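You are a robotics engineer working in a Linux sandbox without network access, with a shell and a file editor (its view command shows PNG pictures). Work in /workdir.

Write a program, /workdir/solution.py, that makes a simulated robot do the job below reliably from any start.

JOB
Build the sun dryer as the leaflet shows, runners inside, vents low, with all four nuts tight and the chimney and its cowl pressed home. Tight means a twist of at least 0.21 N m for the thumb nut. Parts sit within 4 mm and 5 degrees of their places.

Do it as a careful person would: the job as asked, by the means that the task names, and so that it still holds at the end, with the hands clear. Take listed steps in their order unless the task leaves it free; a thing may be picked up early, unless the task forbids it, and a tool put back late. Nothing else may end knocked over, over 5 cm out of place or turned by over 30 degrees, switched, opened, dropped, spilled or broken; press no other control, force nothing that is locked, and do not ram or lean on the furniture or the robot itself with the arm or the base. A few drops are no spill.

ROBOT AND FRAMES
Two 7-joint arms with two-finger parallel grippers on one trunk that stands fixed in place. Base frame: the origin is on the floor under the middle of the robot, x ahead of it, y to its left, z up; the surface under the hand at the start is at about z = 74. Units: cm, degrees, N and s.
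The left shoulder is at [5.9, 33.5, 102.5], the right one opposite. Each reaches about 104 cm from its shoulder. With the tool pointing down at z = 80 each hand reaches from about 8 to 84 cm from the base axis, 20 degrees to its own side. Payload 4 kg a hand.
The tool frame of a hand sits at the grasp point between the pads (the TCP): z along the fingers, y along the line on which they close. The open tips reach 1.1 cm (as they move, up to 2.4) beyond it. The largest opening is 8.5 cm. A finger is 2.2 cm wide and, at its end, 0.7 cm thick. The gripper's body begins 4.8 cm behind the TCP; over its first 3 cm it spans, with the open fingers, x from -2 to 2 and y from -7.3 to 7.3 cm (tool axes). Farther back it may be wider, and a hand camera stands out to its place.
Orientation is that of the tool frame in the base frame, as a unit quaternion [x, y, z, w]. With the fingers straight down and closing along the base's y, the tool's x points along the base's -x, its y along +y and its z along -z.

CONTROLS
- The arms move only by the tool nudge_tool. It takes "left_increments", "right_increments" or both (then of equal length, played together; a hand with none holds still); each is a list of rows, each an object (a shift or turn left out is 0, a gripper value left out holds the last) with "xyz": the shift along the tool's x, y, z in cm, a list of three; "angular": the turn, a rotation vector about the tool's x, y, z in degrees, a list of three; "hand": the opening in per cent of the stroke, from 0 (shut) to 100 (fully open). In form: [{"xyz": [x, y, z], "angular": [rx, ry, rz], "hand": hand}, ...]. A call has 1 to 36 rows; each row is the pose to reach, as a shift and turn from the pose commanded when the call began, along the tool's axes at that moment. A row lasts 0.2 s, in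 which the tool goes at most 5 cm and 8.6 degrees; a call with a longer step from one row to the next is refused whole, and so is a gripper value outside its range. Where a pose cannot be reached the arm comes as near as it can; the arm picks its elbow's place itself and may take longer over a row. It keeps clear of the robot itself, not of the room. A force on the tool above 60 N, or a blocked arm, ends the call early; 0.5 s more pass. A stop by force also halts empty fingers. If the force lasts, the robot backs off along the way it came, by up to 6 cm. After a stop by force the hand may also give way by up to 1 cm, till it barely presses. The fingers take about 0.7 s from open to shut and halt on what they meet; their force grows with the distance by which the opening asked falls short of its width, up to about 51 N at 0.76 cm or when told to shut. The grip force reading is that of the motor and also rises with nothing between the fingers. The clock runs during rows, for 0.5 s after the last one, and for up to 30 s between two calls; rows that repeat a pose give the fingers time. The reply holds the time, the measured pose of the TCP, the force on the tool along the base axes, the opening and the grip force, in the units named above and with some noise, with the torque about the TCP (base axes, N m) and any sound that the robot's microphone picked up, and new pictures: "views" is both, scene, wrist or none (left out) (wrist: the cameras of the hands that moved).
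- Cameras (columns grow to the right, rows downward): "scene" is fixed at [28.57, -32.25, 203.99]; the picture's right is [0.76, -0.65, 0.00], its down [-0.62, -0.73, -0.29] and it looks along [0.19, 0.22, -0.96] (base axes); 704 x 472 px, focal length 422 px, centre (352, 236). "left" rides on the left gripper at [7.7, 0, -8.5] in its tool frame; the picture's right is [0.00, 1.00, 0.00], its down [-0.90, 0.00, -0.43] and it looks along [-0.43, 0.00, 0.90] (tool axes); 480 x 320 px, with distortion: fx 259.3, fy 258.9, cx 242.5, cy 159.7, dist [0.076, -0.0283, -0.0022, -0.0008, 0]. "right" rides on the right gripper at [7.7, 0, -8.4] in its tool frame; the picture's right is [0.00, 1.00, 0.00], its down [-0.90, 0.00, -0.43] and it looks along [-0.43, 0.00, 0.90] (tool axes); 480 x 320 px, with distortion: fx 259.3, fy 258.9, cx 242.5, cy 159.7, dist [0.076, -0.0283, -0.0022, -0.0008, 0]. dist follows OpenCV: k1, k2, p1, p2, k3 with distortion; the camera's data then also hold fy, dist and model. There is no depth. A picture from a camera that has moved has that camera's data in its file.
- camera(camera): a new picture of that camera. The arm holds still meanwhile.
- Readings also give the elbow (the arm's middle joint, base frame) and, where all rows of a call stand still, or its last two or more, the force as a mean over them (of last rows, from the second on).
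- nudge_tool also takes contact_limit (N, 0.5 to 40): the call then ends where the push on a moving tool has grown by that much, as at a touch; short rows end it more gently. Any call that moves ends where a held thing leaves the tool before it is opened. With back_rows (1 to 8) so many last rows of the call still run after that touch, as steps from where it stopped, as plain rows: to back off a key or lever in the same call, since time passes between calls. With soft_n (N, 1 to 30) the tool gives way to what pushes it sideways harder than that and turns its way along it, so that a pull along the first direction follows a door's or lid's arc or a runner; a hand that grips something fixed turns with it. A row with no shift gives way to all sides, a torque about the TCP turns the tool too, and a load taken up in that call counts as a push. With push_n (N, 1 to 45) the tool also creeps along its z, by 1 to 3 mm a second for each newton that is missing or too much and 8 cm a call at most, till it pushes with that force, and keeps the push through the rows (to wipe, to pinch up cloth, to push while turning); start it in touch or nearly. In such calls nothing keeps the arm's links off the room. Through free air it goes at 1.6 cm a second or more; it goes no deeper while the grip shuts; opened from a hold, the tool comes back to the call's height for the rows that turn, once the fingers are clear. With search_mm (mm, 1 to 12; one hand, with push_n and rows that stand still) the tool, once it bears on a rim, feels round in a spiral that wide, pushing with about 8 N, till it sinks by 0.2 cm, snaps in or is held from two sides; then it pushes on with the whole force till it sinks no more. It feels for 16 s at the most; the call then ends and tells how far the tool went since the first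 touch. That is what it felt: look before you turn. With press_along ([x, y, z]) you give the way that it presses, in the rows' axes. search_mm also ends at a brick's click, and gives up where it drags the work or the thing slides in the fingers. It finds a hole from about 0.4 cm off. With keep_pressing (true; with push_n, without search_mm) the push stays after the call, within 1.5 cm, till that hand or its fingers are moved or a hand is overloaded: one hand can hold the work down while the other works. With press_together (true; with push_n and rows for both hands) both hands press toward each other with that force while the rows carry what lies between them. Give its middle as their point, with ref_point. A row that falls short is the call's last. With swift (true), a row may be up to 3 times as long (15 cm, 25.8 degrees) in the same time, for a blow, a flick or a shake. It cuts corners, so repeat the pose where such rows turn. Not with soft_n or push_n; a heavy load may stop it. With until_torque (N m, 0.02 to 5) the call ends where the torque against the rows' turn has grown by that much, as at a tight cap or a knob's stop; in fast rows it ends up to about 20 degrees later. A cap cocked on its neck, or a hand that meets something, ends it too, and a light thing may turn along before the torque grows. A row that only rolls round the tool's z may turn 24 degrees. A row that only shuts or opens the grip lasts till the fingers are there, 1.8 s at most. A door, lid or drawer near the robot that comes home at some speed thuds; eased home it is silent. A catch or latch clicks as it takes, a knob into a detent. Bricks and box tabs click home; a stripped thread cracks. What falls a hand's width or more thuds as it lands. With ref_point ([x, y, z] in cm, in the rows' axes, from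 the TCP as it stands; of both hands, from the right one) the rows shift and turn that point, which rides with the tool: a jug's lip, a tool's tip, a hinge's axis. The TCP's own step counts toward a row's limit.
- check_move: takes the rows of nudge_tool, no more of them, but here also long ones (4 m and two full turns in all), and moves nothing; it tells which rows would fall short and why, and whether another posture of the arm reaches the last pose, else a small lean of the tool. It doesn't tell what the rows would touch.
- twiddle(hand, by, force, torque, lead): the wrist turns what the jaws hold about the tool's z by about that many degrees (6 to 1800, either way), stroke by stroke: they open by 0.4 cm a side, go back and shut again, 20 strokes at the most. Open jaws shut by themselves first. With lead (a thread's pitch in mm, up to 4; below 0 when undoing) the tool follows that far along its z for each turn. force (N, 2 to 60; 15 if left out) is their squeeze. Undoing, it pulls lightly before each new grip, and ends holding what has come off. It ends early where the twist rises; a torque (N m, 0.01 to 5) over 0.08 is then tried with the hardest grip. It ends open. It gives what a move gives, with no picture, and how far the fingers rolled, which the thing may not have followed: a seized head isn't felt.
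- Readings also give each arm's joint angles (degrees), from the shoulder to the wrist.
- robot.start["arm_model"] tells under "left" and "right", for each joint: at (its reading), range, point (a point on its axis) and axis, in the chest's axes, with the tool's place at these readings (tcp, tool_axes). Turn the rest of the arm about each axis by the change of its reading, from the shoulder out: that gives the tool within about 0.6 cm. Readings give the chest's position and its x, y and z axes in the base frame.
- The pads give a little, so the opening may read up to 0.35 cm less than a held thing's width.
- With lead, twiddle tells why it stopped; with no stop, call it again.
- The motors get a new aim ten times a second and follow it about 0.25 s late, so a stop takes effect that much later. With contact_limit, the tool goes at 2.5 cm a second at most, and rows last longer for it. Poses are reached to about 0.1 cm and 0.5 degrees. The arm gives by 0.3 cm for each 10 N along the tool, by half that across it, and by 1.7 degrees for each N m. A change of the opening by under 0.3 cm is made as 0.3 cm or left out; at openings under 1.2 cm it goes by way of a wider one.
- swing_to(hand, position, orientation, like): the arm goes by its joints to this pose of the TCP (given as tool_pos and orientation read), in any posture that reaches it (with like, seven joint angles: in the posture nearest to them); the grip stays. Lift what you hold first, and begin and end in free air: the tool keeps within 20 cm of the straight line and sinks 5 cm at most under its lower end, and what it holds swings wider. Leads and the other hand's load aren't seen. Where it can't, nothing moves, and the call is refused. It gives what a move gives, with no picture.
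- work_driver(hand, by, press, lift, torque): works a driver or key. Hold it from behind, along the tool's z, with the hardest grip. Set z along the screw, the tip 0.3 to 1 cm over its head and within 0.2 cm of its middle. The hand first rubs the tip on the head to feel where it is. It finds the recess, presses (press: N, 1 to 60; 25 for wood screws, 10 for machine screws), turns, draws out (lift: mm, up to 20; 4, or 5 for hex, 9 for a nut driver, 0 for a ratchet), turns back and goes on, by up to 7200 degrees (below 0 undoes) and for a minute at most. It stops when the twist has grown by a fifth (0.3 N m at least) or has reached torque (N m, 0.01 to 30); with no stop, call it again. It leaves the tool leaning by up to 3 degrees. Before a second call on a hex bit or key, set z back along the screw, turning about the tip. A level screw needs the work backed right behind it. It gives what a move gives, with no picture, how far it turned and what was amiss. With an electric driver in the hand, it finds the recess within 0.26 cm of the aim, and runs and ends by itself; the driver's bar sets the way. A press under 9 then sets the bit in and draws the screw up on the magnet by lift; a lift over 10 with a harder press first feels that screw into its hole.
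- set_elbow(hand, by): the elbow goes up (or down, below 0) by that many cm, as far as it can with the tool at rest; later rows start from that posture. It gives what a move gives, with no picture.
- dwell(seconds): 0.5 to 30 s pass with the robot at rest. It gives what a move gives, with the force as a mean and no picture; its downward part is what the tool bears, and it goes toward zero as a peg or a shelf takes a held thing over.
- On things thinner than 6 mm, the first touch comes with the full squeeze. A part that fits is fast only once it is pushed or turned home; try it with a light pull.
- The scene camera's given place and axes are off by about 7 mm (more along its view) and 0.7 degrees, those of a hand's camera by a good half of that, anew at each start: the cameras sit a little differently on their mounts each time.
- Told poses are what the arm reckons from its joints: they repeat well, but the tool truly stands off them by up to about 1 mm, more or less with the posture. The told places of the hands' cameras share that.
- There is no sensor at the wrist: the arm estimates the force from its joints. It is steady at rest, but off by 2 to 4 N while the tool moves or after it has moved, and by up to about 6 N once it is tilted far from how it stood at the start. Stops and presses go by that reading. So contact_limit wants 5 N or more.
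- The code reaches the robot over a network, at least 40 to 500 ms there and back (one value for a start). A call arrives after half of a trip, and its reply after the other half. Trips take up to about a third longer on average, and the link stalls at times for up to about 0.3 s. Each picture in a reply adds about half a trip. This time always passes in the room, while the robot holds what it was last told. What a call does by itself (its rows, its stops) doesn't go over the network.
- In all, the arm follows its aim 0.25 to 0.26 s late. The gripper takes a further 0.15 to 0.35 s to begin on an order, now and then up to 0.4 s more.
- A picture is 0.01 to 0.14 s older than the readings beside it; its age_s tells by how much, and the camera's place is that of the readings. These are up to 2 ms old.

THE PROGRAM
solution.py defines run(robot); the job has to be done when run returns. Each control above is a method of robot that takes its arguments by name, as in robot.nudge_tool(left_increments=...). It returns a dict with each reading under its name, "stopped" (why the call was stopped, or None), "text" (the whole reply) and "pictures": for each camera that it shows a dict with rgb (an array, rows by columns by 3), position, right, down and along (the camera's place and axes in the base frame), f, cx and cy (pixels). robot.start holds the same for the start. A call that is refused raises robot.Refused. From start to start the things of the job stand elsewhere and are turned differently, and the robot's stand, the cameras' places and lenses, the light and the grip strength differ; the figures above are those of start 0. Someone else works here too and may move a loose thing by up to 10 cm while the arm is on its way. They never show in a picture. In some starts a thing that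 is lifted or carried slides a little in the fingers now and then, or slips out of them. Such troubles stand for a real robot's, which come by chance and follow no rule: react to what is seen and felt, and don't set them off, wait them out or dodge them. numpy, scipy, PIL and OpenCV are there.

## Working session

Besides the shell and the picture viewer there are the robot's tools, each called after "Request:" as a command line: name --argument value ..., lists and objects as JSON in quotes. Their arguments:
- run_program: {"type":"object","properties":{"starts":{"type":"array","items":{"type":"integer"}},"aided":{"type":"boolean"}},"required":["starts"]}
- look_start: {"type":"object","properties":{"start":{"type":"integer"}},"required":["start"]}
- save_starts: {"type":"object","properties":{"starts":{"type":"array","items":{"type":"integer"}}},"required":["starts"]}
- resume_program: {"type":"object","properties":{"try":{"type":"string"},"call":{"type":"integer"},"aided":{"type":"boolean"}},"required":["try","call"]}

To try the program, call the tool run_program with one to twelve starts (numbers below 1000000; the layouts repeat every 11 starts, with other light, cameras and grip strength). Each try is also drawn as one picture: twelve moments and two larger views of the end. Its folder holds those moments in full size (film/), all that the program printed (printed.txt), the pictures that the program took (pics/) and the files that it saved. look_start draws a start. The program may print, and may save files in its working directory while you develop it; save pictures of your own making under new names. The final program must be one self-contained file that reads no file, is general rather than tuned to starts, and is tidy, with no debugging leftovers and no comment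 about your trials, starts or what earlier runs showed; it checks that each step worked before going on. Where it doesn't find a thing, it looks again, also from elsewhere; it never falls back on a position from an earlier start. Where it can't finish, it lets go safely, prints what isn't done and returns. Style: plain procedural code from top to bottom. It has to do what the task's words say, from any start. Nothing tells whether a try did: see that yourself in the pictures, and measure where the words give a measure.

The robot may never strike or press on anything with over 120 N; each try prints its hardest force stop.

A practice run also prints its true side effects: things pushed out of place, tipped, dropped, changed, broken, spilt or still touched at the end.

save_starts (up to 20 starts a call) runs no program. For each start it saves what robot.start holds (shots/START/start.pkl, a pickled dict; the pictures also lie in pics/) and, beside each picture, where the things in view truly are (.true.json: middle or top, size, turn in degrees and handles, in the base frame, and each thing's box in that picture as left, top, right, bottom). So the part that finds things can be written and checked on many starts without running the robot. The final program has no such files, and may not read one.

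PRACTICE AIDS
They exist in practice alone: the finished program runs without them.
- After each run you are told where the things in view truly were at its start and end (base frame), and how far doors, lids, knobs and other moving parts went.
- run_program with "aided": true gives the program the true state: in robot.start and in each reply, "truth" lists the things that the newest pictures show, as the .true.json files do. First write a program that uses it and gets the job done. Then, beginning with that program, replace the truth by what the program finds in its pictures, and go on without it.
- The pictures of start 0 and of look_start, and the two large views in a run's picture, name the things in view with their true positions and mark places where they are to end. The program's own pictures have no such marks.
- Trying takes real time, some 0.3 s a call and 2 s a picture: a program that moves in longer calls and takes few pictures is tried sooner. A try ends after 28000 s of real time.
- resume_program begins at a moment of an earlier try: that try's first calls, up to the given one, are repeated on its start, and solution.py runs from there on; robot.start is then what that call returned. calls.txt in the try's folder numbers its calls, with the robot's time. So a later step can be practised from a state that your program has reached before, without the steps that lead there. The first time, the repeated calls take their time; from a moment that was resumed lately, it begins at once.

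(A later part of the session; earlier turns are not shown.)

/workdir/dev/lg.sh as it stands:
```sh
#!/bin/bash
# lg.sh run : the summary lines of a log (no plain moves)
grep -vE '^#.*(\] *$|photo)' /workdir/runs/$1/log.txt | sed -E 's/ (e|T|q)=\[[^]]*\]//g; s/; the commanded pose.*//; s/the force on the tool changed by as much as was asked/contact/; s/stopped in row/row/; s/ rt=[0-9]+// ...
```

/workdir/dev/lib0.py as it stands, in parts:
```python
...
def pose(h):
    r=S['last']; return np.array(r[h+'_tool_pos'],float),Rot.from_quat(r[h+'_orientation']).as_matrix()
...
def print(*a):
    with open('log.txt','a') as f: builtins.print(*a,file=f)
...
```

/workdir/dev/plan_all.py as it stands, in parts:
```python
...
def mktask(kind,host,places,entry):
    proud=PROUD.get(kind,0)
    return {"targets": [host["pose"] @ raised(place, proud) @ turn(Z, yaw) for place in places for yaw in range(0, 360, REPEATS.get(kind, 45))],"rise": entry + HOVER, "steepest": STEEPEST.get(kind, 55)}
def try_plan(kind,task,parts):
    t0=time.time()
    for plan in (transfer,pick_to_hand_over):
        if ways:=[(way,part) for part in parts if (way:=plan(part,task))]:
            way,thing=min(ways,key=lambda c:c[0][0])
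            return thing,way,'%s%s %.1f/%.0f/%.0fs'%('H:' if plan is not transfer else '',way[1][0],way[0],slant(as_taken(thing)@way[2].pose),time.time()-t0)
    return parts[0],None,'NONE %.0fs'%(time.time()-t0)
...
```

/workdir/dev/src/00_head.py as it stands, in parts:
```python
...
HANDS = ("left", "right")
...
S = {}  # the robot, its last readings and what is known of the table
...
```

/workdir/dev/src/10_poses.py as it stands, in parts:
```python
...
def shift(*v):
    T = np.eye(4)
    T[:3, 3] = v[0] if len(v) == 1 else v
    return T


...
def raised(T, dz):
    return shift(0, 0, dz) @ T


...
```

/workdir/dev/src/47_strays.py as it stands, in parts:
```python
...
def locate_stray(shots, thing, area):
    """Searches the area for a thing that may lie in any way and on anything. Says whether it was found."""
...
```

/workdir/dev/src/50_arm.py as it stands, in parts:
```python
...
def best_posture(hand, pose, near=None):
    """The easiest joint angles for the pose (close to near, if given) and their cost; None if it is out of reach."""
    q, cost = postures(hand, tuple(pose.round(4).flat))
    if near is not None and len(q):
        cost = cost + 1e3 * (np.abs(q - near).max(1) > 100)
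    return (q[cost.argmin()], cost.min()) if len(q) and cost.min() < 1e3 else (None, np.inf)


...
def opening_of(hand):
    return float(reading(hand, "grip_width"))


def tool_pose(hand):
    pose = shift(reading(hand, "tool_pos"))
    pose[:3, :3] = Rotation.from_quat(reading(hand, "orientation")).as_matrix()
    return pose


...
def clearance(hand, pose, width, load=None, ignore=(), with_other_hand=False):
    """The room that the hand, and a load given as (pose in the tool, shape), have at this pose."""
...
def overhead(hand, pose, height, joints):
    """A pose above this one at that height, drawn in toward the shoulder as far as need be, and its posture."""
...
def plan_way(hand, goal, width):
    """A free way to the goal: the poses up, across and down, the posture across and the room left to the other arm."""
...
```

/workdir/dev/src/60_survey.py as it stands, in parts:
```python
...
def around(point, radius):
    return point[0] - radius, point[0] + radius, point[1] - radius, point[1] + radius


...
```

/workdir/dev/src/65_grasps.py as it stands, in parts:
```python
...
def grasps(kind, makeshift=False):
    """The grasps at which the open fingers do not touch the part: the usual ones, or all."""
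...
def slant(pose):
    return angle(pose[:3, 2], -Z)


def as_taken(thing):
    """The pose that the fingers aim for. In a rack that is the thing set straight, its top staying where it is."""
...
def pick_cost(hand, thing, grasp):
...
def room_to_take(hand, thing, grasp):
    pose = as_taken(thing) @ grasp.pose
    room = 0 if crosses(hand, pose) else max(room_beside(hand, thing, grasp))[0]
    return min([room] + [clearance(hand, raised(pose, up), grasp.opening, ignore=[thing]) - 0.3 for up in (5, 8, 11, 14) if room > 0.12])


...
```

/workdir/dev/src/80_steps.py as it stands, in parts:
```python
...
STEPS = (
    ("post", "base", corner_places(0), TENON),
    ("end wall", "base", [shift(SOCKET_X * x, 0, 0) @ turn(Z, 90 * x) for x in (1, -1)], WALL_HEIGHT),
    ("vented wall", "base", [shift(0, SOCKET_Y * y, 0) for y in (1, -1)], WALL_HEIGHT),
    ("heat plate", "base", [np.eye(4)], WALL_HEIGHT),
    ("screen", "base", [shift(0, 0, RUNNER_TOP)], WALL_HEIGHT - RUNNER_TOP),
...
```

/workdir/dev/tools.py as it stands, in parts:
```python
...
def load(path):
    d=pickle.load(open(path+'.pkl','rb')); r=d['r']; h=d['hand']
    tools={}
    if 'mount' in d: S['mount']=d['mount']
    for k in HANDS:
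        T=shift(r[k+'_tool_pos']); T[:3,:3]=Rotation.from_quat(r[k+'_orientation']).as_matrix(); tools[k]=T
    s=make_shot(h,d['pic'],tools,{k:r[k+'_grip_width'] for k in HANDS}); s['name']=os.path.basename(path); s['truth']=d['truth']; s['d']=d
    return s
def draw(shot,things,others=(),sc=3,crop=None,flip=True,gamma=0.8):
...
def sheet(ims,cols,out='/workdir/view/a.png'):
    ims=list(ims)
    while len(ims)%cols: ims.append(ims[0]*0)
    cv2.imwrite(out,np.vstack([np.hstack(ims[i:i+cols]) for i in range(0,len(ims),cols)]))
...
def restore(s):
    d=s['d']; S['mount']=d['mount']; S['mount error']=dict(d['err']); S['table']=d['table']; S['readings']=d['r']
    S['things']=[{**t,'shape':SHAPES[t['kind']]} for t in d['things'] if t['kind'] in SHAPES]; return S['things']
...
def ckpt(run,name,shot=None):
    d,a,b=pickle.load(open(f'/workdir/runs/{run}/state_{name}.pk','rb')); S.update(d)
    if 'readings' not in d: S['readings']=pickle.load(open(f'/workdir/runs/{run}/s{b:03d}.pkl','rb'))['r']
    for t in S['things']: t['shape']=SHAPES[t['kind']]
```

Request:
run_program --starts '[19,20,16,17,12]' --aided true

```text
start 19: the program crashed; ended at 758 s after 380 calls; force stops 0; side effects: none; picture: runs/022_start19/film.png
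truly, at the start (base frame, cm): dryer base middle [50.9, -6.4, 75.2], turned -87.0 degrees; corner post middle [45.6, -28.5, 82.4], turned -88.0 degrees; corner post middle [50.8, -28.3, 82.4], turned -88.0 degrees; corner post middle [56.0, -28.1, 82.4], turned -88.0 degrees; corner post middle [61.2, -28.0, 82.4], turned -88.0 degrees; end wall middle [67.1, -8.0, 80.3], turned 90.0 degrees; vented wall middle [74.5, -8.1, 80.3], turned -90.0 degrees; end wall middle [70.5, -8.1, 80.3], turned 90.0 degrees; vented wall middle [77.9, -8.1, 80.3], turned -90.0 degrees; heat plate middle [63.3, 47.3, 75.4], turned 88.0 degrees; drying screen middle [36.7, -49.5, 75.4], turned -81.0 degrees; drying screen middle [64.5, -53.4, 75.4], turned -49.0 degrees; glazed lid middle [38.3, 41.3, 75.9], turned -86.0 degrees; thermometer middle [33.1, 7.1, 75.2], turned 97.0 degrees; thumb nut middle [32.5, 10.8, 74.8], turned -112.0 degrees; thumb nut middle [78.7, 17.0, 74.8], turned 74.0 degrees
truly, at the end (base frame, cm): dryer base middle [50.9, -6.4, 75.2], turned -87.0 degrees; corner post middle [60.8, -19.2, 82.2], turned 93.0 degrees; corner post middle [41.0, 6.2, 82.2], turned -87.0 degrees; corner post middle [42.4, -20.1, 82.2], turned 3.0 degrees; end wall middle [50.1, 6.4, 81.9], turned -177.0 degrees; vented wall middle [60.1, -5.9, 81.9], turned -87.0 degrees; end wall middle [51.6, -19.2, 81.9], turned 3.0 degrees; vented wall middle [41.7, -7.0, 81.9], turned -87.0 degrees; heat plate middle [50.9, -6.5, 77.8], turned 93.0 degrees; drying screen middle [50.8, -6.3, 82.2], turned -86.0 degrees; drying screen middle [50.9, -6.3, 85.0], turned -87.0 degrees; glazed lid middle [50.8, -6.4, 89.3], turned -87.0 degrees; thermometer middle [32.9, 6.7, 76.0],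 turned 144.0 degrees; thumb nut middle [60.8, -19.2, 90.0], turned -19.0 degrees; thumb nut middle [42.4, -20.1, 90.0], turned 26.0 degrees; thumb nut middle [59.4, 7.2, 90.0], turned 71.0 degrees
the right hand did not get there (stopped in row 14 (right hand): the held thing left the tool; the commanded pose is now the measured one)
the vented wall did not go in
the vented wall did not go in
the fingers met something on their way to the nut
Traceback (most recent call last):
  File "solution.py", line 2059, in run
    missing = build(STEPS)
  File "solution.py", line 2023, in build
    log('STEP DONE',kind); checkpoint(str(number+len(STEPS)-len(steps)+1))
                           ~~~~~~~~~~^^^^^^^^^^^^^^^^^^^^^^^^^^^^^^^^^^^^^
  File "solution.py", line 2099, in checkpoint
    _pk.dump((d,_N[0],_N[1]),open(f'state_{name}.pk','wb')); log('CHECKPOINT',name,'call',_N[0])
    ~~~~~~~~^^^^^^^^^^^^^^^^^^^^^^^^^^^^^^^^^^^^^^^^^^^^^^^
_pickle.PicklingError: Can't pickle <class '<run_path>.Grasp'>: import of module '<run_path>' failed

start 20: the program crashed; ended at 701 s after 362 calls; force stops 0; side effects: none; picture: runs/022_start20/film.png
truly, at the start (base frame, cm): dryer base middle [45.1, -19.5, 75.2], turned -88.0 degrees; corner post middle [35.4, -43.1, 82.4], turned -94.0 degrees; corner post middle [40.6, -43.5, 82.4], turned -94.0 degrees; corner post middle [45.8, -43.8, 82.4], turned -94.0 degrees; corner post middle [51.0, -44.2, 82.4], turned -94.0 degrees; end wall middle [63.7, -27.1, 80.3], turned 85.0 degrees; vented wall middle [71.2, -27.9, 80.3], turned -95.0 degrees; end wall middle [67.1, -27.5, 80.3], turned 85.0 degrees; vented wall middle [74.5, -28.2, 80.3], turned -95.0 degrees; heat plate middle [59.9, 23.5, 75.4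], turned 104.0 degrees; drying screen middle [28.7, -64.4, 75.4], turned -95.0 degrees; drying screen middle [49.4, -73.0, 75.4], turned 95.0 degrees; glazed lid middle [32.2, 24.4, 75.9], turned -84.0 degrees; thermometer middle [26.8, -16.4, 75.2], turned 29.0 degrees; thumb nut middle [32.8, 3.3, 74.8], turned -117.0 degrees; thumb nut middle [62.0, -0.4, 74.8], turned 146.0 degrees
truly, at the end (base frame, cm): dryer base middle [45.1, -19.5, 75.2], turned -88.0 degrees; corner post middle [54.9, -32.3, 82.2], turned 92.0 degrees; corner post middle [53.8, -5.9, 82.2], turned -178.0 degrees; corner post middle [35.5, -6.7, 82.2], turned -88.0 degrees; corner post middle [36.5, -33.1, 82.2], turned 3.0 degrees; end wall middle [44.7, -6.7, 81.9], turned -178.0 degrees; vented wall middle [54.4, -19.1, 81.9], turned -88.0 degrees; end wall middle [45.6, -32.3, 81.9], turned 2.0 degrees; vented wall middle [36.0, -19.9, 81.9], turned -88.0 degrees; heat plate middle [45.1, -19.5, 77.8], turned 92.0 degrees; drying screen middle [45.2, -19.4, 82.2], turned -88.0 degrees; drying screen middle [45.2, -19.5, 85.0], turned 92.0 degrees; glazed lid middle [45.1, -19.4, 89.3], turned -88.0 degrees; thermometer middle [26.8, -16.4, 75.2], turned 29.0 degrees; thumb nut middle [35.5, -6.7, 90.0], turned -155.0 degrees; thumb nut middle [54.9, -32.3, 90.0], turned 115.0 degrees
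the end wall did not go in
the lid did not go in
the fingers closed to 0.0 cm on the nut
the nut was not where it had been
Traceback (most recent call last):
  File "solution.py", line 2059, in run
    missing = build(STEPS)
  File "solution.py", line 2023, in build
    log('STEP DONE',kind); checkpoint(str(number+len(STEPS)-len(steps)+1))
                           ~~~~~~~~~~^^^^^^^^^^^^^^^^^^^^^^^^^^^^^^^^^^^^^
  File "solution.py", line 2099, in checkpoint
    _pk.dump((d,_N[0],_N[1]),open(f'state_{name}.pk','wb')); log('CHECKPOINT',name,'call',_N[0])
    ~~~~~~~~^^^^^^^^^^^^^^^^^^^^^^^^^^^^^^^^^^^^^^^^^^^^^^^
_pickle.PicklingError: Can't pickle <class '<run_path>.Grasp'>: import of module '<run_path>' failed

start 16: the program ran to its end; ended at 699 s after 269 calls; force stops 0; side effects: none; picture: runs/022_start16/film.png
truly, at the start (base frame, cm): dryer base middle [55.0, -13.4, 75.2], turned -91.0 degrees; corner post middle [58.8, -38.3, 82.4], turned -86.0 degrees; corner post middle [64.0, -37.9, 82.4], turned -86.0 degrees; corner post middle [69.2, -37.5, 82.4], turned -86.0 degrees; corner post middle [74.4, -37.1, 82.4], turned -86.0 degrees; end wall middle [70.5, -15.0, 80.3], turned 94.0 degrees; vented wall middle [77.9, -14.5, 80.3], turned -86.0 degrees; end wall middle [73.9, -14.8, 80.3], turned 94.0 degrees; vented wall middle [81.3, -14.3, 80.3], turned -86.0 degrees; heat plate middle [70.9, 30.9, 75.4], turned 155.0 degrees; drying screen middle [44.5, -60.2, 75.4], turned 83.0 degrees; drying screen middle [72.8, -56.5, 75.4], turned 154.0 degrees; glazed lid middle [43.0, 31.7, 75.9], turned -90.0 degrees; thermometer middle [36.6, -14.7, 75.7], turned 96.0 degrees; thumb nut middle [54.5, 9.7, 76.0], turned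 -165.0 degrees; thumb nut middle [76.2, 12.3, 74.8], turned 175.0 degrees
truly, at the end (base frame, cm): dryer base middle [55.0, -13.4, 75.2], turned -91.0 degrees; corner post middle [45.9, -0.1, 82.2], turned -91.0 degrees; corner post middle [45.6, -26.5, 82.2], turned -1.0 degrees; corner post middle [64.3, -0.3, 82.2], turned 179.0 degrees; corner post middle [64.0, -26.8, 82.2], turned 89.0 degrees; end wall middle [54.9, -26.3, 81.9], turned -1.0 degrees; vented wall middle [45.8, -13.3, 81.9], turned -90.0 degrees; end wall middle [55.1, -0.6, 81.9], turned 180.0 degrees; vented wall middle [64.2, -13.5, 81.9], turned -90.0 degrees; heat plate middle [73.3, 35.8, 75.4], turned 155.0 degrees; drying screen middle [44.5, -60.2, 75.4], turned 83.0 degrees; drying screen middle [72.8, -56.5, 75.4], turned 154.0 degrees; glazed lid middle [43.0, 31.7, 75.9], turned -90.0 degrees; thermometer middle [36.6, -14.7, 75.7], turned 96.0 degrees; thumb nut middle [54.5, 9.7, 76.0], turned -165.0 degrees; thumb nut middle [70.3, -2.1, 74.8], turned -61.0 degrees
dev drop
the post did not go in
the post did not go in
the post did not go in
the post did not go in
the post did not go in
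the post did not go in
the fingers closed to 0.0 cm on the heat plate
the heat plate was not where it had been
there is no way to take the heat plate to its place
there is no way to take the heat plate to its place
there is no way to take the heat plate to its place
there is no way to take the heat plate to its place
there is no way to take the heat plate to its place
Not built in: heat plate, screen, screen, lid, nut, nut, nut, nut, chimney, thermometer, cowl

start 17: the program crashed; ended at 943 s after 442 calls; force stops 0; side effects: none; picture: runs/022_start17/film.png
truly, at the start (base frame, cm): dryer base middle [49.2, -15.4, 75.2], turned -90.0 degrees; corner post middle [33.5, -37.8, 82.4], turned -90.0 degrees; corner post middle [38.7, -37.9, 82.4], turned -90.0 degrees; corner post middle [43.9, -37.9, 82.4], turned -90.0 degrees; corner post middle [49.1, -38.0, 82.4], turned -90.0 degrees; end wall middle [66.7, -21.5, 80.3], turned 73.0 degrees; vented wall middle [73.8, -23.7, 80.3], turned -107.0 degrees; end wall middle [69.9, -22.5, 80.3], turned 73.0 degrees; vented wall middle [77.0, -24.7, 80.3], turned -107.0 degrees; heat plate middle [65.5, 31.9, 75.4], turned -94.0 degrees; drying screen middle [33.8, -58.1, 75.4], turned -94.0 degrees; drying screen middle [72.5, -54.3, 75.4], turned -57.0 degrees; glazed lid middle [39.0, 35.8, 75.9], turned 79.0 degrees; thermometer middle [37.4, 11.1, 75.7], turned -104.0 degrees; thumb nut middle [28.0, 8.2, 74.8], turned 133.0 degrees; thumb nut middle [71.0, 3.0, 74.8], turned -65.0 degrees
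truly, at the end (base frame, cm): dryer base middle [49.2, -15.4, 75.2], turned -90.0 degrees; corner post middle [58.5, -2.3, 82.2], turned 180.0 degrees; corner post middle [40.1, -2.2, 82.2], turned -90.0 degrees; vented wall middle [58.4, -15.5, 81.9], turned -90.0 degrees; end wall middle [49.4, -2.6, 81.9], turned 180.0 degrees; vented wall middle [40.1, -15.3, 81.9], turned -90.0 degrees; heat plate middle [49.3, -15.6, 77.8], turned -90.0 degrees; drying screen middle [49.2, -15.5, 82.2], turned -91.0 degrees; drying screen middle [49.4, -15.4, 85.0], turned -90.0 degrees; glazed lid middle [49.2, -15.4, 89.3], turned -90.0 degrees; thermometer middle [54.6, 1.9, 76.0], turned 20.0 degrees; thumb nut middle [58.4, -28.7, 90.0], turned 67.0 degrees; thumb nut middle [58.5, -2.3, 90.0], turned -68.0 degrees; thumb nut middle [40.1, -2.2, 90.0], turned 22.0 degrees; chimney middle [49.1, -23.2, 91.9], turned 92.0 degrees; cowl middle [31.3, -13.9, 76.1], turned 37.0 degrees
dev drop
the left hand did not get there (stopped in row 4 (left hand): the held thing left the tool; the commanded pose is now the measured one)
the screen has left the fingers
the thermometer has left the fingers
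dev drop
Traceback (most recent call last):
  File "solution.py", line 2059, in run
    missing = build(STEPS)
  File "solution.py", line 2016, in build
    advance(kind, host, places, entry)
    ~~~~~~~^^^^^^^^^^^^^^^^^^^^^^^^^^^
  File "solution.py", line 2003, in advance
    install(kind, host, vacant(kind, host, places), entry)
    ~~~~~~~^^^^^^^^^^^^^^^^^^^^^^^^^^^^^^^^^^^^^^^^^^^^^^^
  File "solution.py", line 1965, in install
    thing = next((part for part in loose(kind) if part.get("hand")), None) or fetch(kind, task)
                                                                              ~~~~~^^^^^^^^^^^^
  File "solution.py", line 1954, in fetch
    pick_up(thing, *way[1:3])
    ~~~~~~~^^^^^^^^^^^^^^^^^^
  File "solution.py", line 1670, in pick_up
    find_again(thing, middle_of([thing]), shots)
    ~~~~~~~~~~^^^^^^^^^^^^^^^^^^^^^^^^^^^^^^^^^^
  File "solution.py", line 1328, in find_again
    S["things"] = [other for other in S["things"] if found or other is not thing] + [thing] * (found and not among(thing, S["things"]))
                                                                                    ~~~~~~~~^~~~~~~~~~~~~~~~~~~~~~~~~~~~~~~~~~~~~~~~~~~
TypeError: can't multiply sequence by non-int of type 'numpy.bool'

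start 12: the program ran to its end; ended at 376 s after 162 calls; force stops 0; side effects: none; picture: runs/022_start12/film.png
truly, at the start (base frame, cm): dryer base middle [51.4, -8.6, 75.2], turned -89.0 degrees; corner post middle [51.9, -29.0, 82.4], turned -90.0 degrees; corner post middle [57.1, -29.0, 82.4], turned -90.0 degrees; corner post middle [62.3, -29.0, 82.4], turned -90.0 degrees; corner post middle [67.5, -29.0, 82.4], turned -90.0 degrees; end wall middle [68.1, -8.4, 80.3], turned 90.0 degrees; vented wall middle [75.5, -8.4, 80.3], turned -90.0 degrees; end wall middle [71.5, -8.4, 80.3], turned 90.0 degrees; vented wall middle [78.9, -8.4, 80.3], turned -90.0 degrees; heat plate middle [65.3, 30.4, 75.4], turned -177.0 degrees; drying screen middle [38.5, -50.2, 75.4], turned -86.0 degrees; drying screen middle [63.9, -53.6, 75.4], turned 110.0 degrees; glazed lid middle [38.6, 35.1, 75.9], turned -86.0 degrees; thermometer middle [32.0, -10.5, 75.7], turned -163.0 degrees; thumb nut middle [24.9, 13.3, 74.8], turned -122.0 degrees; thumb nut middle [45.6, 14.3, 74.8], turned 140.0 degrees
truly, at the end (base frame, cm): dryer base middle [51.4, -8.6, 75.2], turned -89.0 degrees; corner post middle [41.9, 4.4, 82.2], turned -90.0 degrees; corner post middle [42.5, -22.0, 82.2], turned 1.0 degrees; corner post middle [60.9, -21.6, 82.2], turned 91.0 degrees; corner post middle [60.3, 4.8, 82.2], turned -179.0 degrees; end wall middle [51.7, -21.4, 81.9], turned 1.0 degrees; vented wall middle [67.7, -15.0, 76.9], turned -82.0 degrees; end wall middle [51.2, 4.1, 81.9], turned -179.0 degrees; vented wall middle [78.6, -8.4, 80.3], turned -90.0 degrees; heat plate middle [65.3, 30.4, 75.4], turned -177.0 degrees; drying screen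 middle [38.5, -50.2, 75.4], turned -86.0 degrees; drying screen middle [63.9, -53.6, 75.4], turned 110.0 degrees; glazed lid middle [38.6, 35.1, 75.9], turned -86.0 degrees; thermometer middle [32.0, -10.5, 75.7], turned -163.0 degrees; thumb nut middle [24.9, 13.3, 74.8], turned -122.0 degrees; thumb nut middle [45.6, 14.3, 74.8], turned 140.0 degrees
dev drop
no free way for the right hand
no free way for the right hand
no free way for the right hand
no free way for the right hand
no free way for the right hand
no free way for the right hand
no free way for the right hand
Not built in: vented wall, vented wall, heat plate, screen, screen, lid, nut, nut, nut, nut, chimney, thermometer, cowl
```

```bash
cd /workdir; dev/lg.sh 022_start16 200 | sed -n '/DEVDROP/,/STEP DONE/p' | grep -v '^#.*lower/' | cut -c1-190 | head -70
```

```text
DEVDROP post [ 54.71 -13.89 81.12]
TROUBLE dev drop
in hand 2 0.69 203.0 [-0.05 0.01 0.24 -0.25 0.02 0.03] host 0.92 all 0.92 [ 0.01 0. -0. -0. 0. 0. ]
#47 t=131.0 advance/install/lower r nudge n=5 p=[46.11, 0.02, 91.14] F=[-0.6, -0.9, 1.6] w=2.4 row 3 (right hand): contact
lowered row 3 (right hand): contact
searched [ 0.11 -0.07 4.27 0.39 0.39 0.22]
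TROUBLE the post did not go in
in hand 2 0.73 161.0 [ 0.36 0.04 -0.73 -0.14 -3.1 0.04] host 0.94 all 0.94 [ 0.01 -0.02 0. -0.01 0. -0.05]
#54 t=160.0 advance/install/lower r nudge n=7 p=[46.11, -0.08, 90.92] F=[-0.2, 0.8, -0.3] w=2.4 row 4 (right hand): contact
lowered row 4 (right hand): contact
searched [-0.03 -0.01 4.81 -1.43 -0.69 0.92]
TROUBLE the post did not go in
in hand 2 0.48 156.0 [ 0.05 0.01 0.06 -0.06 -3.61 0.01] host 0.89 all 0.89 [ 0. -0. -0.01 0. -0.01 -0.06]
#62 t=190.4 advance/install/lower r nudge n=6 p=[45.8, 0.09, 90.63] F=[0.5, 0.1, -1.1] w=2.44 row 3 (right hand): contact
lowered row 3 (right hand): contact
searched [-0.34 -0.34 3.48 -1.72 -0.61 0.39]
TROUBLE the post did not go in
in hand 2 0.53 192.0 [-0.41 0. 0.66 -0. 3.48 0.01] host 0.96 all 0.96 [-0.01 -0.03 -0. -0. 0.01 0.02]
#69 t=207.3 advance/install/lower r nudge n=4 p=[45.89, -0.05, 90.63] F=[0.8, 1.9, 0.7] w=2.4 row 3 (right hand): contact
lowered row 3 (right hand): contact
searched [ 0.06 -0.19 2.46 2.1 -0.13 0.25]
TROUBLE the post did not go in
in hand 2 0.77 212.0 [ 0.02 -0.05 1.13 0.14 -0.58 -0.04] host 0.93 all 0.93 [ 0.03 0.04 -0.01 0. -0. 0.05]
#77 t=230.3 advance/install/lower r nudge n=9 p=[46.04, -0.1, 88.87] F=[-0.2, 1.7, 0.8] w=2.4 row 9 (right hand): contact
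lowered row 9 (right hand): contact
searched [-0.12 0.09 1.05 -0.32 -0.12 0.14]
TROUBLE the post did not go in
in hand 2 0.78 205.0 [ 0.01 0. -0.04 -0.15 -1.01 0. ] host 0.96 all 0.96 [ 0.03 -0.03 -0.01 -0. 0. 0.02]
#85 t=258.7 advance/install/lower r nudge n=10 p=[46.0, -0.16, 88.82] F=[-0.4, 1.3, 0.1] w=2.4 row 10 (right hand): contact
lowered row 10 (right hand): contact
searched [0.03 0.2 1.03 0.39 0.75 0.73]
TROUBLE the post did not go in
in hand 2 0.89 220.0 [-0.01 -0.03 1.1 0.27 -1.73 -0. ] host 0.97 all 0.97 [-0.04 -0.02 0. -0. 0.01 -0.05]
lowered False [ 0.03 -0.02 -0.07 -0.3 0.02 -0.15]
placed 0.89 149.0 [ 0.03 0.06 0.04 -0.1 -0.08 -0.09]
PLAN post transfer right 0.4 slant 0 (2.4, 3.9, 0.75, 0.0)
pre-grasp post 0.89 141.0 [-0.06 -0. 0. -0.63 0.28 0.84]
in hand 2 0.86 229.0 [ 0.05 -0.01 0.06 -0.16 -0.37 -0.01] host 0.98 all 0.97 [-0.03 -0.02 0.01 0.01 -0.01 0.04]
lowered False [ 0. -0. 0.02 -0.23 0.04 -0.06]
placed 0.89 146.0 [-0.03 0.04 0.03 -0.36 -0.11 0.29]
PLAN post transfer right 0.6 slant 0 (2.4, 3.9, 0.75, 0.0)
pre-grasp post 0.95 139.0 [-0.07 0.05 -0. -0.38 -0.12 0.55]
in hand 2 0.76 208.0 [-0.15 0.01 0.2 -0.13 0.84 0.01] host 0.91 all 0.91 [ 0.01 -0.07 -0. -0.01 -0. 0.12]
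#127 t=358.6 advance/install/lower r nudge n=9 p=[64.24, -0.5, 88.2] F=[0.2, 0.7, 0.7] w=2.4 row 7 (right hand): contact
lowered row 7 (right hand): contact
searched [-0.04 0.1 -0.15 0.9 0. 0.12]
placed 0.92 157.0 [-0.06 0.08 -0.03 -0.29 -0.07 -0.5 ]
PLAN post transfer right 0.6 slant 0 (2.4, 3.9, 0.75, 0.0)
pre-grasp post 0.96 154.0 [-0.07 -0.08 0. -0.5 0.46 0.17]
in hand 2 0.96 231.0 [ 0.21 -0.01 0.08 -0.08 -0.36 0. ] host 0.96 all 0.90 [ 0.01 0.09 -0.01 0. -0.01 0.05]
#144 t=396.2 advance/install/lower r nudge n=10 p=[64.04, -26.75, 87.92] F=[0.8, 0.6, -1.1] w=2.4 row 8 (right hand): contact
lowered row 8 (right hand): contact
searched [0.16 0.03 0.03 0.53 0. 0.41]
placed 0.92 128.0 [ 0.04 0.04 0.04 -0.08 0.24 0.37]
STEP DONE post
```

```bash
cd /workdir && dev/lg.sh 022_start16 200 | sed -n '/PLAN heat/,$p' | cut -c1-190 | head -40; echo; dev/lg.sh 022_start12 200 | sed -n '/DEVDROP/,$p' | cut -c1-190 | head -24
```

```text
PLAN heat plate transfer left 0.7 slant 0 (0.6, 2.1, 0.75, 0.0)
pre-grasp heat plate 0.94 150.0 [-0.1 -0.07 -0. -0.01 -0. 0.06]
TROUBLE the fingers closed to 0.0 cm on the heat plate
PLAN heat plate transfer left 1.7 slant 10 (0.6, 2.1, 0.75, 0.4)
pre-grasp heat plate 0.18 149.0 [ 0.07 -0.36 0. -0. -0. -0.24]
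second look 0.17 340.0 [ 0.09 0.19 -0. -0.01 0.01 0.11]
stray heat plate 3 362.4 ['0.80/279/179', '0.80/279/179', '0.66/238/1', '0.66/238/1', '0.11/-194/172'] [73.31 35.92 74.09] 8
stray heat plate 4 347.5 ['0.66/300/179', '0.66/300/179', '0.57/247/1', '0.57/247/1', '0.13/-240/176'] [73.42 35.93 74.02] 7
FOUND AGAIN heat plate 4 0.66 [73.42 35.93 74.02] tip 179 True
TROUBLE the heat plate was not where it had been
FOUND AGAIN heat plate 2 0.98 [73.42 35.82 74.07] tip 180 True
TROUBLE there is no way to take the heat plate to its place
stray heat plate 2 288.0 ['0.48/17/163', '0.48/17/163', '0.21/-175/22', '0.21/-175/22'] [71.24 33.59 79.89] 4
FOUND AGAIN heat plate 3 0.80 [73.35 35.77 74.12] tip 180 True
TROUBLE there is no way to take the heat plate to its place
FOUND AGAIN heat plate 2 0.77 [73.29 35.86 74.16] tip 180 True
TROUBLE there is no way to take the heat plate to its place
FOUND AGAIN heat plate 2 0.77 [73.46 35.69 74.21] tip 180 True
TROUBLE there is no way to take the heat plate to its place
FOUND AGAIN heat plate 2 0.99 [73.42 35.83 74.1 ] tip 180 True
TROUBLE there is no way to take the heat plate to its place

DEVDROP vented wall [73.24 -8.73 84.27]
TROUBLE dev drop
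stray vented wall 2 226.5 ['0.91/210/89', '0.92/210/89', '0.57/86/91', '0.57/79/91'] [ 73.18 -14.08 76.66] 4
FOUND AGAIN vented wall 3 0.75 [ 73.11 -14.12 76.74] tip 89 True
PLAN vented wall pick_to_hand_over right 9.0 slant 50 (0.6, np.float64(3.355371707976029), 0.35, 3.6666666666666665)
TROUBLE no free way for the right hand
PLAN vented wall pick_to_hand_over right 10.1 slant 50 (0.6, np.float64(3.355371707976029), 0.35, 3.6666666666666665)
TROUBLE no free way for the right hand
PLAN vented wall pick_to_hand_over right 11.0 slant 50 (0.6, np.float64(3.355371707976029), 0.35, 3.6666666666666665)
TROUBLE no free way for the right hand
PLAN vented wall pick_to_hand_over right 12.1 slant 50 (0.6, np.float64(3.355371707976029), 0.35, 3.6666666666666665)
TROUBLE no free way for the right hand
PLAN vented wall pick_to_hand_over right 13.0 slant 50 (0.6, np.float64(3.355371707976029), 0.35, 3.6666666666666665)
TROUBLE no free way for the right hand
PLAN vented wall pick_to_hand_over right 14.1 slant 50 (0.6, np.float64(3.355371707976029), 0.35, 3.6666666666666665)
TROUBLE no free way for the right hand
PLAN vented wall pick_to_hand_over right 15.0 slant 50 (0.6, np.float64(3.355371707976029), 0.35, 3.6666666666666665)
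TROUBLE no free way for the right hand
```

```bash
cd /workdir && ls runs/022_start12/*.pkl | tail -3; cat > dev/t.py <<'EOF'
from plan_all import *
run='022_start12'; ckpt(run,'2'); f=sorted(glob.glob(f'/workdir/runs/{run}/s*.pkl'))[-1][:-4]; s=load(f); things=restore(s); S['base']=things[0]
th=[t for t in things if t.get('stray')][0]; print(th['pose'].round(2))
kind,hk,places,entry=STEPS[2]; task=mktask(kind,S['base'],places,entry)
_,way,txt=try_plan(kind,task,[th]); print(txt); hand,g=way[1:3]
pick=as_taken(th)@g.pose; print(pick.round(2)); hover=pick@shift(0,0,-7)
print('clear',[round(float(clearance(hand,raised(hover,u),g.opening)),1) for u in range(0,20,2)],best_posture(hand,hover))
print([overhead(hand,hover,h,best_posture(hand,hover)[0])[1] for h in (88,94,100,106)])
print(tool_pose(hand)[:3,3],opening_of(hand),clearance(hand,tool_pose(hand),8.5))
print(plan_way(hand,hover,g.opening) is not None, plan_way(hand,hover,8.5) is not None)
sheet([draw(s,[th],things,sc=2)],1)
EOF
cd dev; python3 t.py
```

```text
runs/022_start12/s044.pkl
runs/022_start12/s045.pkl
runs/022_start12/s046.pkl
[[ -0.15  -0.02  -0.99  73.18]
 [  0.99  -0.01  -0.15 -14.08]
 [ -0.01  -1.     0.02  76.66]
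 [  0.     0.     0.     1.  ]]
NONE 11sTraceback (most recent call last):
  File "/workdir/dev/t.py", line 5, in <module>
    _,way,txt=try_plan(kind,task,[th]); print(txt); hand,g=way[1:3]
                                                           ~~~^^^^^
TypeError: 'NoneType' object is not subscriptable
```

View /workdir/view/a.png

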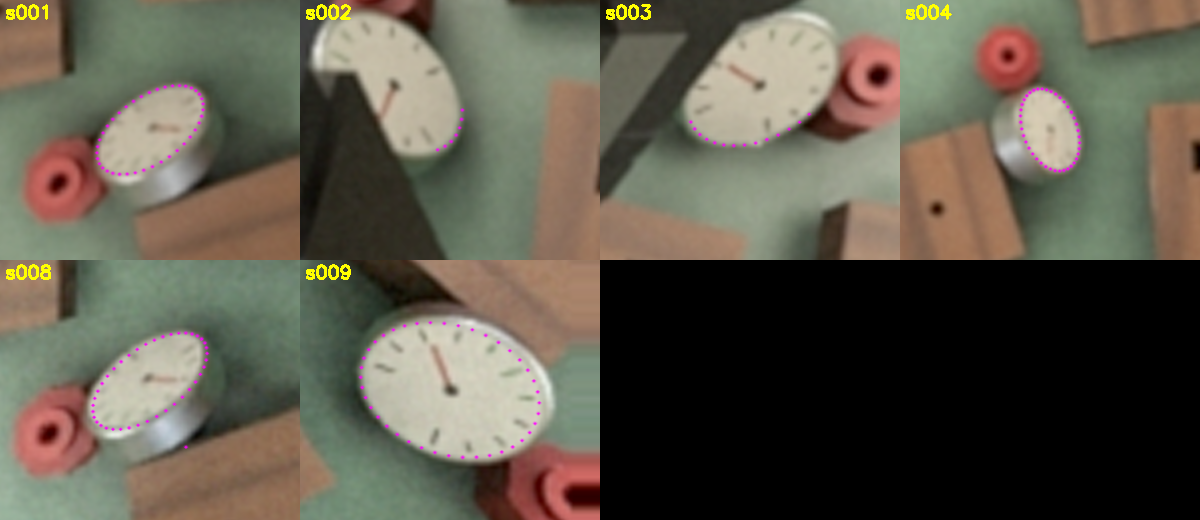

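```bash
cd /workdir && cat > dev/t.py <<'EOF'
from plan_all import *
run='022_start12'; ckpt(run,'2'); shots=[load(f'/workdir/runs/{run}/s{n:03d}') for n in (44,45,46)]; s=shots[-1]; things=restore(s); S['base']=things[0]
th=[t for t in things if t.get('stray')][0]; locate_stray(shots,th,around((73,-9),20)); print(th['pose'].round(2))
sheet([draw(s,things,things,sc=1.5) for s in shots],3)
kind,hk,places,entry=STEPS[2]; task=mktask(kind,S['base'],places,entry)
picks=sorted([(pick_cost(h,th,g),h,i) for h in HANDS for i,g in enumerate(grasps(kind,True))])
G=grasps(kind,True)
for c,h,i in picks[:60]:
    g=G[i]
    if c<np.inf and (r:=room_to_take(h,th,g))>-0.3: print('%.1f'%c,h,'slant %.0f'%slant(as_taken(th)@g.pose),g.pose[:3,3].round(1),g.pose[:3,2].round(1),'room %.2f'%r)
_,way,txt=try_plan(kind,task,[th]); print(txt); hand,g=way[1:3]
pick=as_taken(th)@g.pose; print(pick.round(2)); hover=pick@shift(0,0,-7)
print('clear',[round(float(clearance(hand,raised(hover,u),g.opening)),1) for u in range(0,20,2)],best_posture(hand,hover))
print([overhead(hand,hover,h,best_posture(hand,hover)[0])[1] for h in (88,94,100,106)])
print(tool_pose(hand)[:3,3],opening_of(hand),clearance(hand,tool_pose(hand),8.5))
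print(plan_way(hand,hover,g.opening) is not None, plan_way(hand,hover,8.5) is not None)
EOF
cd dev; python3 t.py
```

```text
stray vented wall 3 222.0 ['0.77/241/90', '0.77/238/90', '0.54/100/90', '0.53/93/90'] [ 73.104 -14.117  76.788] 4
[[  0.14   0.    -0.99  73.1 ]
 [ -0.99   0.    -0.14 -14.12]
 [  0.     1.     0.01  76.79]
 [  0.     0.     0.     1.  ]]
2.0 right slant 20 [3.2 2.1 0.8] [ 0.3 -0.9  0. ] room -0.22
2.0 right slant 20 [3.2 2.1 0.8] [ 0.3 -0.9  0. ] room -0.22
3.3 left slant 40 [2.6 1.7 0.8] [ 0.6 -0.8  0. ] room 0.11
3.3 left slant 40 [2.6 1.7 0.8] [ 0.6 -0.8  0. ] room 0.05
H:r 8.8/50/6s
[[  0.99   0.09  -0.11  73.1 ]
 [  0.14  -0.64   0.76 -26.26]
 [ -0.01  -0.76  -0.64  77.63]
 [  0.     0.     0.     1.  ]]
clear [3.0, 6.8, 8.8, 10.8, 12.8, 14.8, 16.8, 18.8, 20.8, 22.8] (None, inf)
[array([-19.302,  79.467, -15.219,  15.083, -31.481, 105.103,  18.45 ]), array([-22.078,  70.543, -20.981,  25.642, -27.123, 103.07 ,  17.314]), array([-24.7  ,  61.671, -22.105,  35.003, -27.748, 102.445,  16.592]), array([-23.91 ,  61.653, -26.993,  24.216, -25.703, 110.419,   8.731])]
[ 67.7  -24.6   93.47] 8.52 3.9196810394367607
False False
```

View /workdir/view/a.png

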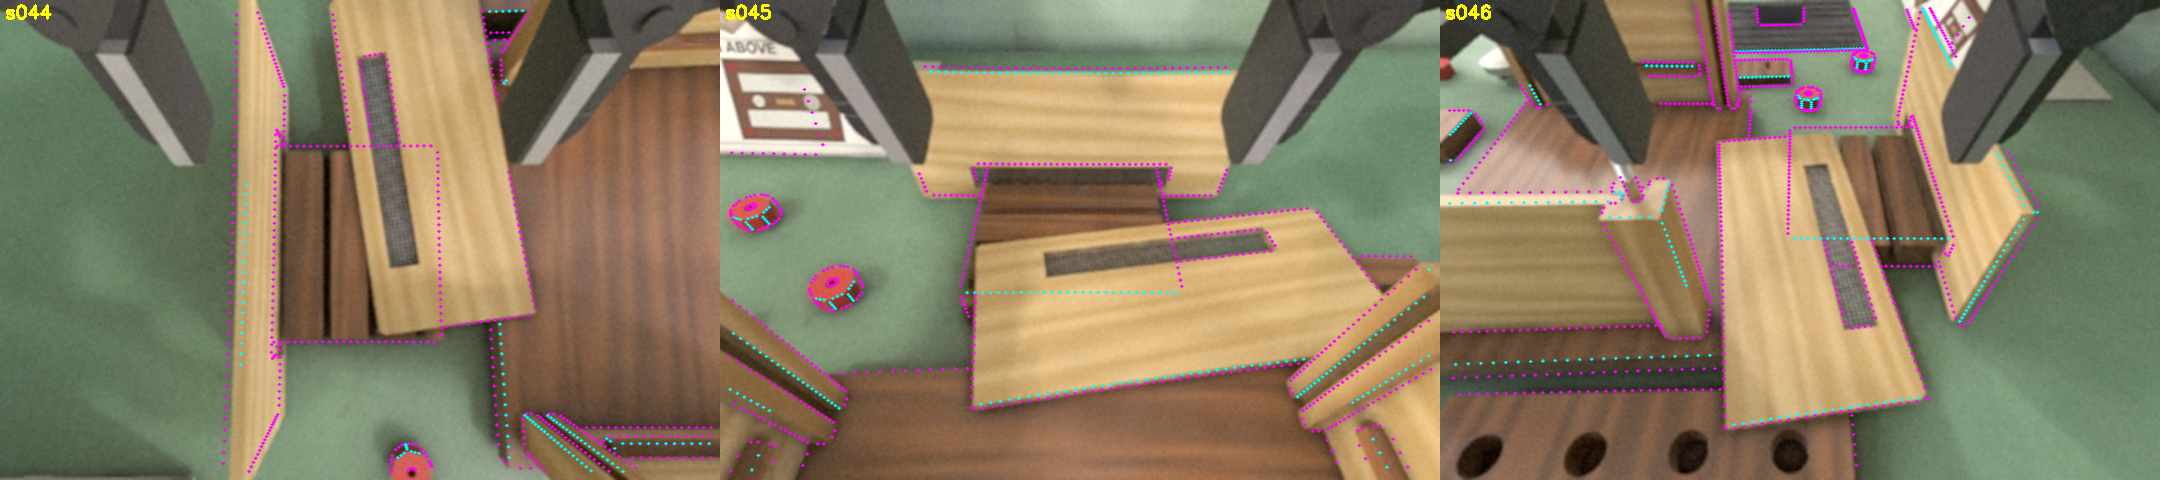

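```bash
cd /workdir && dev/lg.sh 022_start19 200 | sed -n '/held thing left/,/STEP DONE vented/p' | cut -c1-170 | head -50;  dev/lg.sh 022_start19 200 | sed -n '/STEP DONE lid/,$p' | cut -c1-170 | grep -v 'in hand\|placed\|lowered\|nut seen' | tail -22
```

```text
#37 t=87.4 install/travel/travel r nudge n=18 p=[43.91, 0.8, 91.71] F=[2.7, 0.9, 3.3] w=0.84 row 14 (right hand): the held thing left the tool
TROUBLE the right hand did not get there (row 14 (right hand): the held thing left the tool
stray post 2 52.0 ['0.90/342/90', '0.82/290/90', '0.83/269/90', '0.86/224/90', '0.76/225/90'] [46.61 2.12 77.61] 8
FOUND AGAIN post 3 0.83 [46.61 2.11 77.61] tip 90 True
PLAN post transfer left 4.0 slant 40 (2.4, 3.9, 0.75, 0.0)
pre-grasp post 0.89 133.0 [ 0.01 0. 0.11 -0.01 0.17 -0.34]
in hand 2 0.84 150.0 [-0. 0. 0.09 -0.01 0.1 -0.03] host 0.95 all 0.95 [-0.04 0.03 -0.01 0. -0. 0. ]
lowered False [-0.04 0.05 -0.03 0.19 0.05 -0.48]
placed 0.79 48.0 [-0.02 0. 0.03 0.03 -0. -0.77]
PLAN post transfer right 0.4 slant 0 (2.4, 3.9, 0.75, 0.0)
pre-grasp post 0.85 128.0 [ 0.11 -0.07 0. -0.65 -0.38 0.14]
in hand 2 0.96 189.0 [ 0.12 0.03 0.03 0.16 -0.08 0.05] host 0.89 all 0.90 [ 0.03 0. -0.01 0.01 -0. 0.02]
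#76 t=164.7 advance/install/lower r nudge n=10 p=[40.81, 6.3, 87.97] F=[1.8, -0.8, 0.1] w=2.4 row 8 (right hand): contact
lowered row 8 (right hand): contact
searched [-0.02 0.09 -0.02 0.16 -0.4 0.03]
placed 0.88 149.0 [-0.01 -0.03 -0.01 -0.33 -0.06 0.27]
PLAN post transfer right 0.4 slant 0 (2.4, 3.9, 0.75, 0.0)
pre-grasp post 0.94 129.0 [ 0.04 -0.03 0. -0.56 -0.38 0.19]
in hand 2 0.96 212.0 [ 0.08 0.02 0.02 -0.22 -0.29 0.01] host 0.97 all 0.96 [ 0. -0.01 0.01 -0. -0.01 0.14]
lowered False [-0.04 0.01 0.06 -0.18 0.09 -0.25]
placed 0.92 135.0 [-0.05 0.02 0.12 -0.33 0.34 0.19]
PLAN post transfer right 0.4 slant 0 (2.4, 3.9, 0.75, 0.0)
pre-grasp post 0.90 104.0 [ 0.03 -0.01 0. -0.56 -0.62 -0.81]
in hand 2 0.92 159.0 [-0.06 0.02 0.02 -0.08 0.12 0.03] host 0.86 all 0.86 [ 0.03 -0.05 0. -0.01 0. -0.05]
lowered False [-0.02 -0. -0.05 0.02 0.09 -0.15]
placed 0.86 102.0 [-0.06 -0. -0.01 -0.06 -0.06 0.06]
STEP DONE post
CHECKPOINT 1 call 115
PLAN end wall transfer right 0.6 slant 5 (0.6, 2.1, 0.75, 0.0)
pre-grasp end wall 0.87 130.0 [-0.12 0.05 0. 0.5 0.85 0.2 ]
in hand 2 0.95 171.0 [-0.22 0.02 0.15 -0.09 0.12 0.09] host 0.76 all 0.83 [ 0.02 -0. -0.01 0.01 0.01 0.04]
peek 0.83 [ 0.04 0. -0.07 -0.03 -0.1 0.02]
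lowered False [-0.01 -0.06 -0.02 -0.3 -0.12 0.2 ]
placed 0.79 108.0 [-0.06 0. 0.01 0.16 0.08 0.25]
PLAN end wall transfer right 0.7 slant 5 (0.6, 2.1, 0.75, 0.0)
pre-grasp end wall 0.93 130.0 [ 0.13 0.61 0.01 3.28 -0.53 0.21]
in hand 2 0.80 215.0 [-0.14 0.02 0.17 -0.04 -0.07 0.06] host 0.96 all 0.81 [-0.06 0.04 0.02 -0.01 0.01 -0.19]
peek 0.85 [-0.05 -0. -0. -0.01 -0.01 0.01]
lowered False [ 0.05 -0.08 -0.02 -0.24 -0.05 -0.38]
placed 0.65 78.0 [ 0.04 -0.01 0.06 0.15 0.04 -0.21]
STEP DONE end wall
CHECKPOINT 2 call 151
PLAN vented wall transfer right 0.6 slant 5 (0.6, 2.1, 0.75, 0.0)
pre-grasp vented wall 0.95 82.0 [ 0.11 0.96 -0. -1.23 0.05 -0.04]
in hand 2 0.96 236.0 [-0.28 0.03 0.04 -0.19 -0.21 0.04] host 0.96 all 0.84 [ 0.07 0.01 -0.01 -0.01 -0.01 0.2 ]
peek 0.91 [ 0.03 0.01 -0.04 -0.1 -0.02 0.03]
lowered False [-0.05 -0.03 0.01 0.11 0.1 -0.04]
placed 0.92 46.0 [-0. -0. 0.11 0.04 -0.16 -0.01]
PLAN vented wall transfer right 1.5 slant 11 (0.6, 2.1, 0.75, 0.5)
pre-grasp vented wall 0.72 39.0 [ 0. -0.19 -0.01 -6.5 -0. 0.01]
STEP DONE lid
CHECKPOINT 7 call 280
PLAN nut transfer left 0.2 slant 0 (2.7, 4.2, 0.75, 0.0)
pre-grasp nut 0.87 42.0 [-0.03 0.03 -0. 0. -0. 3.39]
PLAN nut transfer left 0.2 slant 0 (2.7, 4.2, 0.75, 0.0)
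pre-grasp nut 0.85 42.0 [-0.05 0.02 -0. -0.01 0. -5.83]
PLAN nut transfer left 1.6 slant 15 (2.7, 4.2, 0.75, 0.4)
pre-grasp nut 0.70 42.0 [ 0.04 0.01 -0. 0. -0. -2.63]
PLAN nut pick_to_hand_over right 0.8 slant 0 (2.7, 4.2, 0.75, 0.8)
pre-grasp nut 0.74 62.0 [-0.06 0. 0. 0.02 -0.01 -1.46]
#345 t=652.1 fetch/pick_up/grip r nudge n=8 p=[32.65, 10.87, 77.91] F=[2.5, 0.5, -0.3] w=4.24 row 8 (right hand): contact
TROUBLE the fingers met something on their way to the nut
PLAN nut pick_to_hand_over left 1.3 slant 0 (2.7, 4.2, 0.75, 0.4)
pre-grasp nut 0.85 61.0 [ 0.06 0.12 0. -0. -0.01 -0.75]
HANDOVER nut left 0.4 179.68711496985807
offered 0.90 37.0 [-0.06 0.06 -0.01 -0.02 -0.05 -0. ]
STEP DONE nut
```

```bash
cd /workdir && dev/lg.sh 022_start17 200 | grep -v '^#' | grep -A7 'DEVDROP\|TROUBLE' | cut -c1-150 | grep -v CHECKP | head -80
```

```text
DEVDROP end wall [ 65.45 -22.43 92.67]
TROUBLE dev drop
stray end wall 2 114.3 ['0.85/237/39', '0.84/236/141', '0.58/160/39', '0.58/145/141'] [ 64.75 -21.43 76.21] 4
FOUND AGAIN end wall 3 0.89 [ 64.69 -21.42 76.34] tip 39 True
PLAN end wall transfer right 1.9 slant 39 (0.6, 2.1, 0.75, 0.0)
pre-grasp end wall 0.95 123.0 [-0.01 -0.32 -0.23 -0.67 0.19 -0.21]
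in hand 2 0.79 202.0 [ 0.03 0.01 -0.09 -0.12 0.02 -0.08] host 0.89 all 0.87 [-0.02 -0.07 -0.02 -0.01 -0.02 0.16]
peek 0.70 [-0.07 0. -0. -0.06 0.11 -0. ]
lowered False [ 0.02 -0.05 -0.07 -0.16 0.19 0.04]
--
TROUBLE the left hand did not get there (row 4 (left hand): the held thing left the tool
FOUND AGAIN heat plate 2 0.81 [65.5 31.93 73.99] tip 0 False
PLAN heat plate transfer left 0.7 slant 0 (0.6, 2.1, 0.75, 0.0)
pre-grasp heat plate 0.94 148.0 [ 0.03 -0. -0. 0.01 0. 0.23]
in hand 2 0.83 219.0 [ 0.03 -0.02 -0.03 0.1 -0.1 0.02] host 0.70 all 0.76 [-0.07 -0.05 -0.02 -0.02 0.02 -0.02]
peek 0.75 [ 0.06 0. 0.08 -0.01 0.17 0. ]
lowered False [ 0.04 0. -0.01 0.08 0.04 0.05]
placed 0.92 96.0 [-0.03 -0.03 0.26 -0.05 0.17 -0.06]
--
TROUBLE the screen has left the fingers
FOUND AGAIN screen 2 0.81 [ 72.51 -54.47 73.97] tip 0 False
PLAN screen transfer right 0.6 slant 0 (1.4, 2.9, 0.75, 0.0)
pre-grasp screen 0.99 344.0 [ 0.07 -0.01 0. 0.03 0.07 -0.03]
in hand 2 0.95 357.0 [-0.06 -0.01 0.49 -0.02 -0.12 0.08] host 0.63 all 0.74 [-0.06 -0.01 -0.02 -0.01 -0.01 0.04]
peek 0.95 [ 0.02 0. -0.01 -0.01 -0.13 0.04]
lowered False [ 0.03 -0.06 -0.05 -0.17 0. -0.26]
placed 0.79 239.0 [-0.04 -0.12 -0.05 -0.23 0.17 -0.24]
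--
TROUBLE the thermometer has left the fingers
stray thermometer 2 5.1 ['0.63/35/47', '0.58/28/47', '0.48/17/47', '0.47/14/47', '0.41/5/47'] [37.34 11.27 74.43] 26
FOUND AGAIN thermometer 3 0.89 [37. 11.44 74.11] tip 48 True
PLAN thermometer transfer right 3.8 slant 38 (4.0, 5.5, 0.75, 0.0)
pre-grasp thermometer 0.91 42.0 [-0.01 -0.04 -0.04 -0.51 0.19 0.45]
DEVDROP thermometer [38.88 7.48 92.11]
TROUBLE dev drop
stray thermometer 2 0.8 ['0.53/16/90', '0.63/12/47', '0.54/12/47', '0.57/10/47', '0.55/8/47'] [56.04 1.89 76.71] 26
stray thermometer 3 0.3 ['0.40/4/47', '0.45/1/47', '0.40/-0/90', '0.36/-1/47', '0.37/-2/90'] [52.77 4.42 74.15] 26
stray thermometer 4 0.8 ['0.57/37/90', '0.54/27/90', '0.42/8/0', '0.42/4/90', '0.44/0/47'] [53.36 5.47 76.13] 26
stray thermometer 5 0.6 ['0.59/55/90', '0.57/47/90', '0.46/7/47', '0.39/-1/0', '0.41/-2/47'] [53.35 5.47 76.12] 26
FOUND AGAIN thermometer 5 0.59 [53.35 5.47 76.12] tip 90 True
PLAN thermometer pick_to_hand_over right 3.3 slant 30 (4.0, 5.5, 0.75, 0.5)
pre-grasp thermometer 0.46 44.0 [-0. -0. -0.24 3.99 -0.1 -0.01]
```

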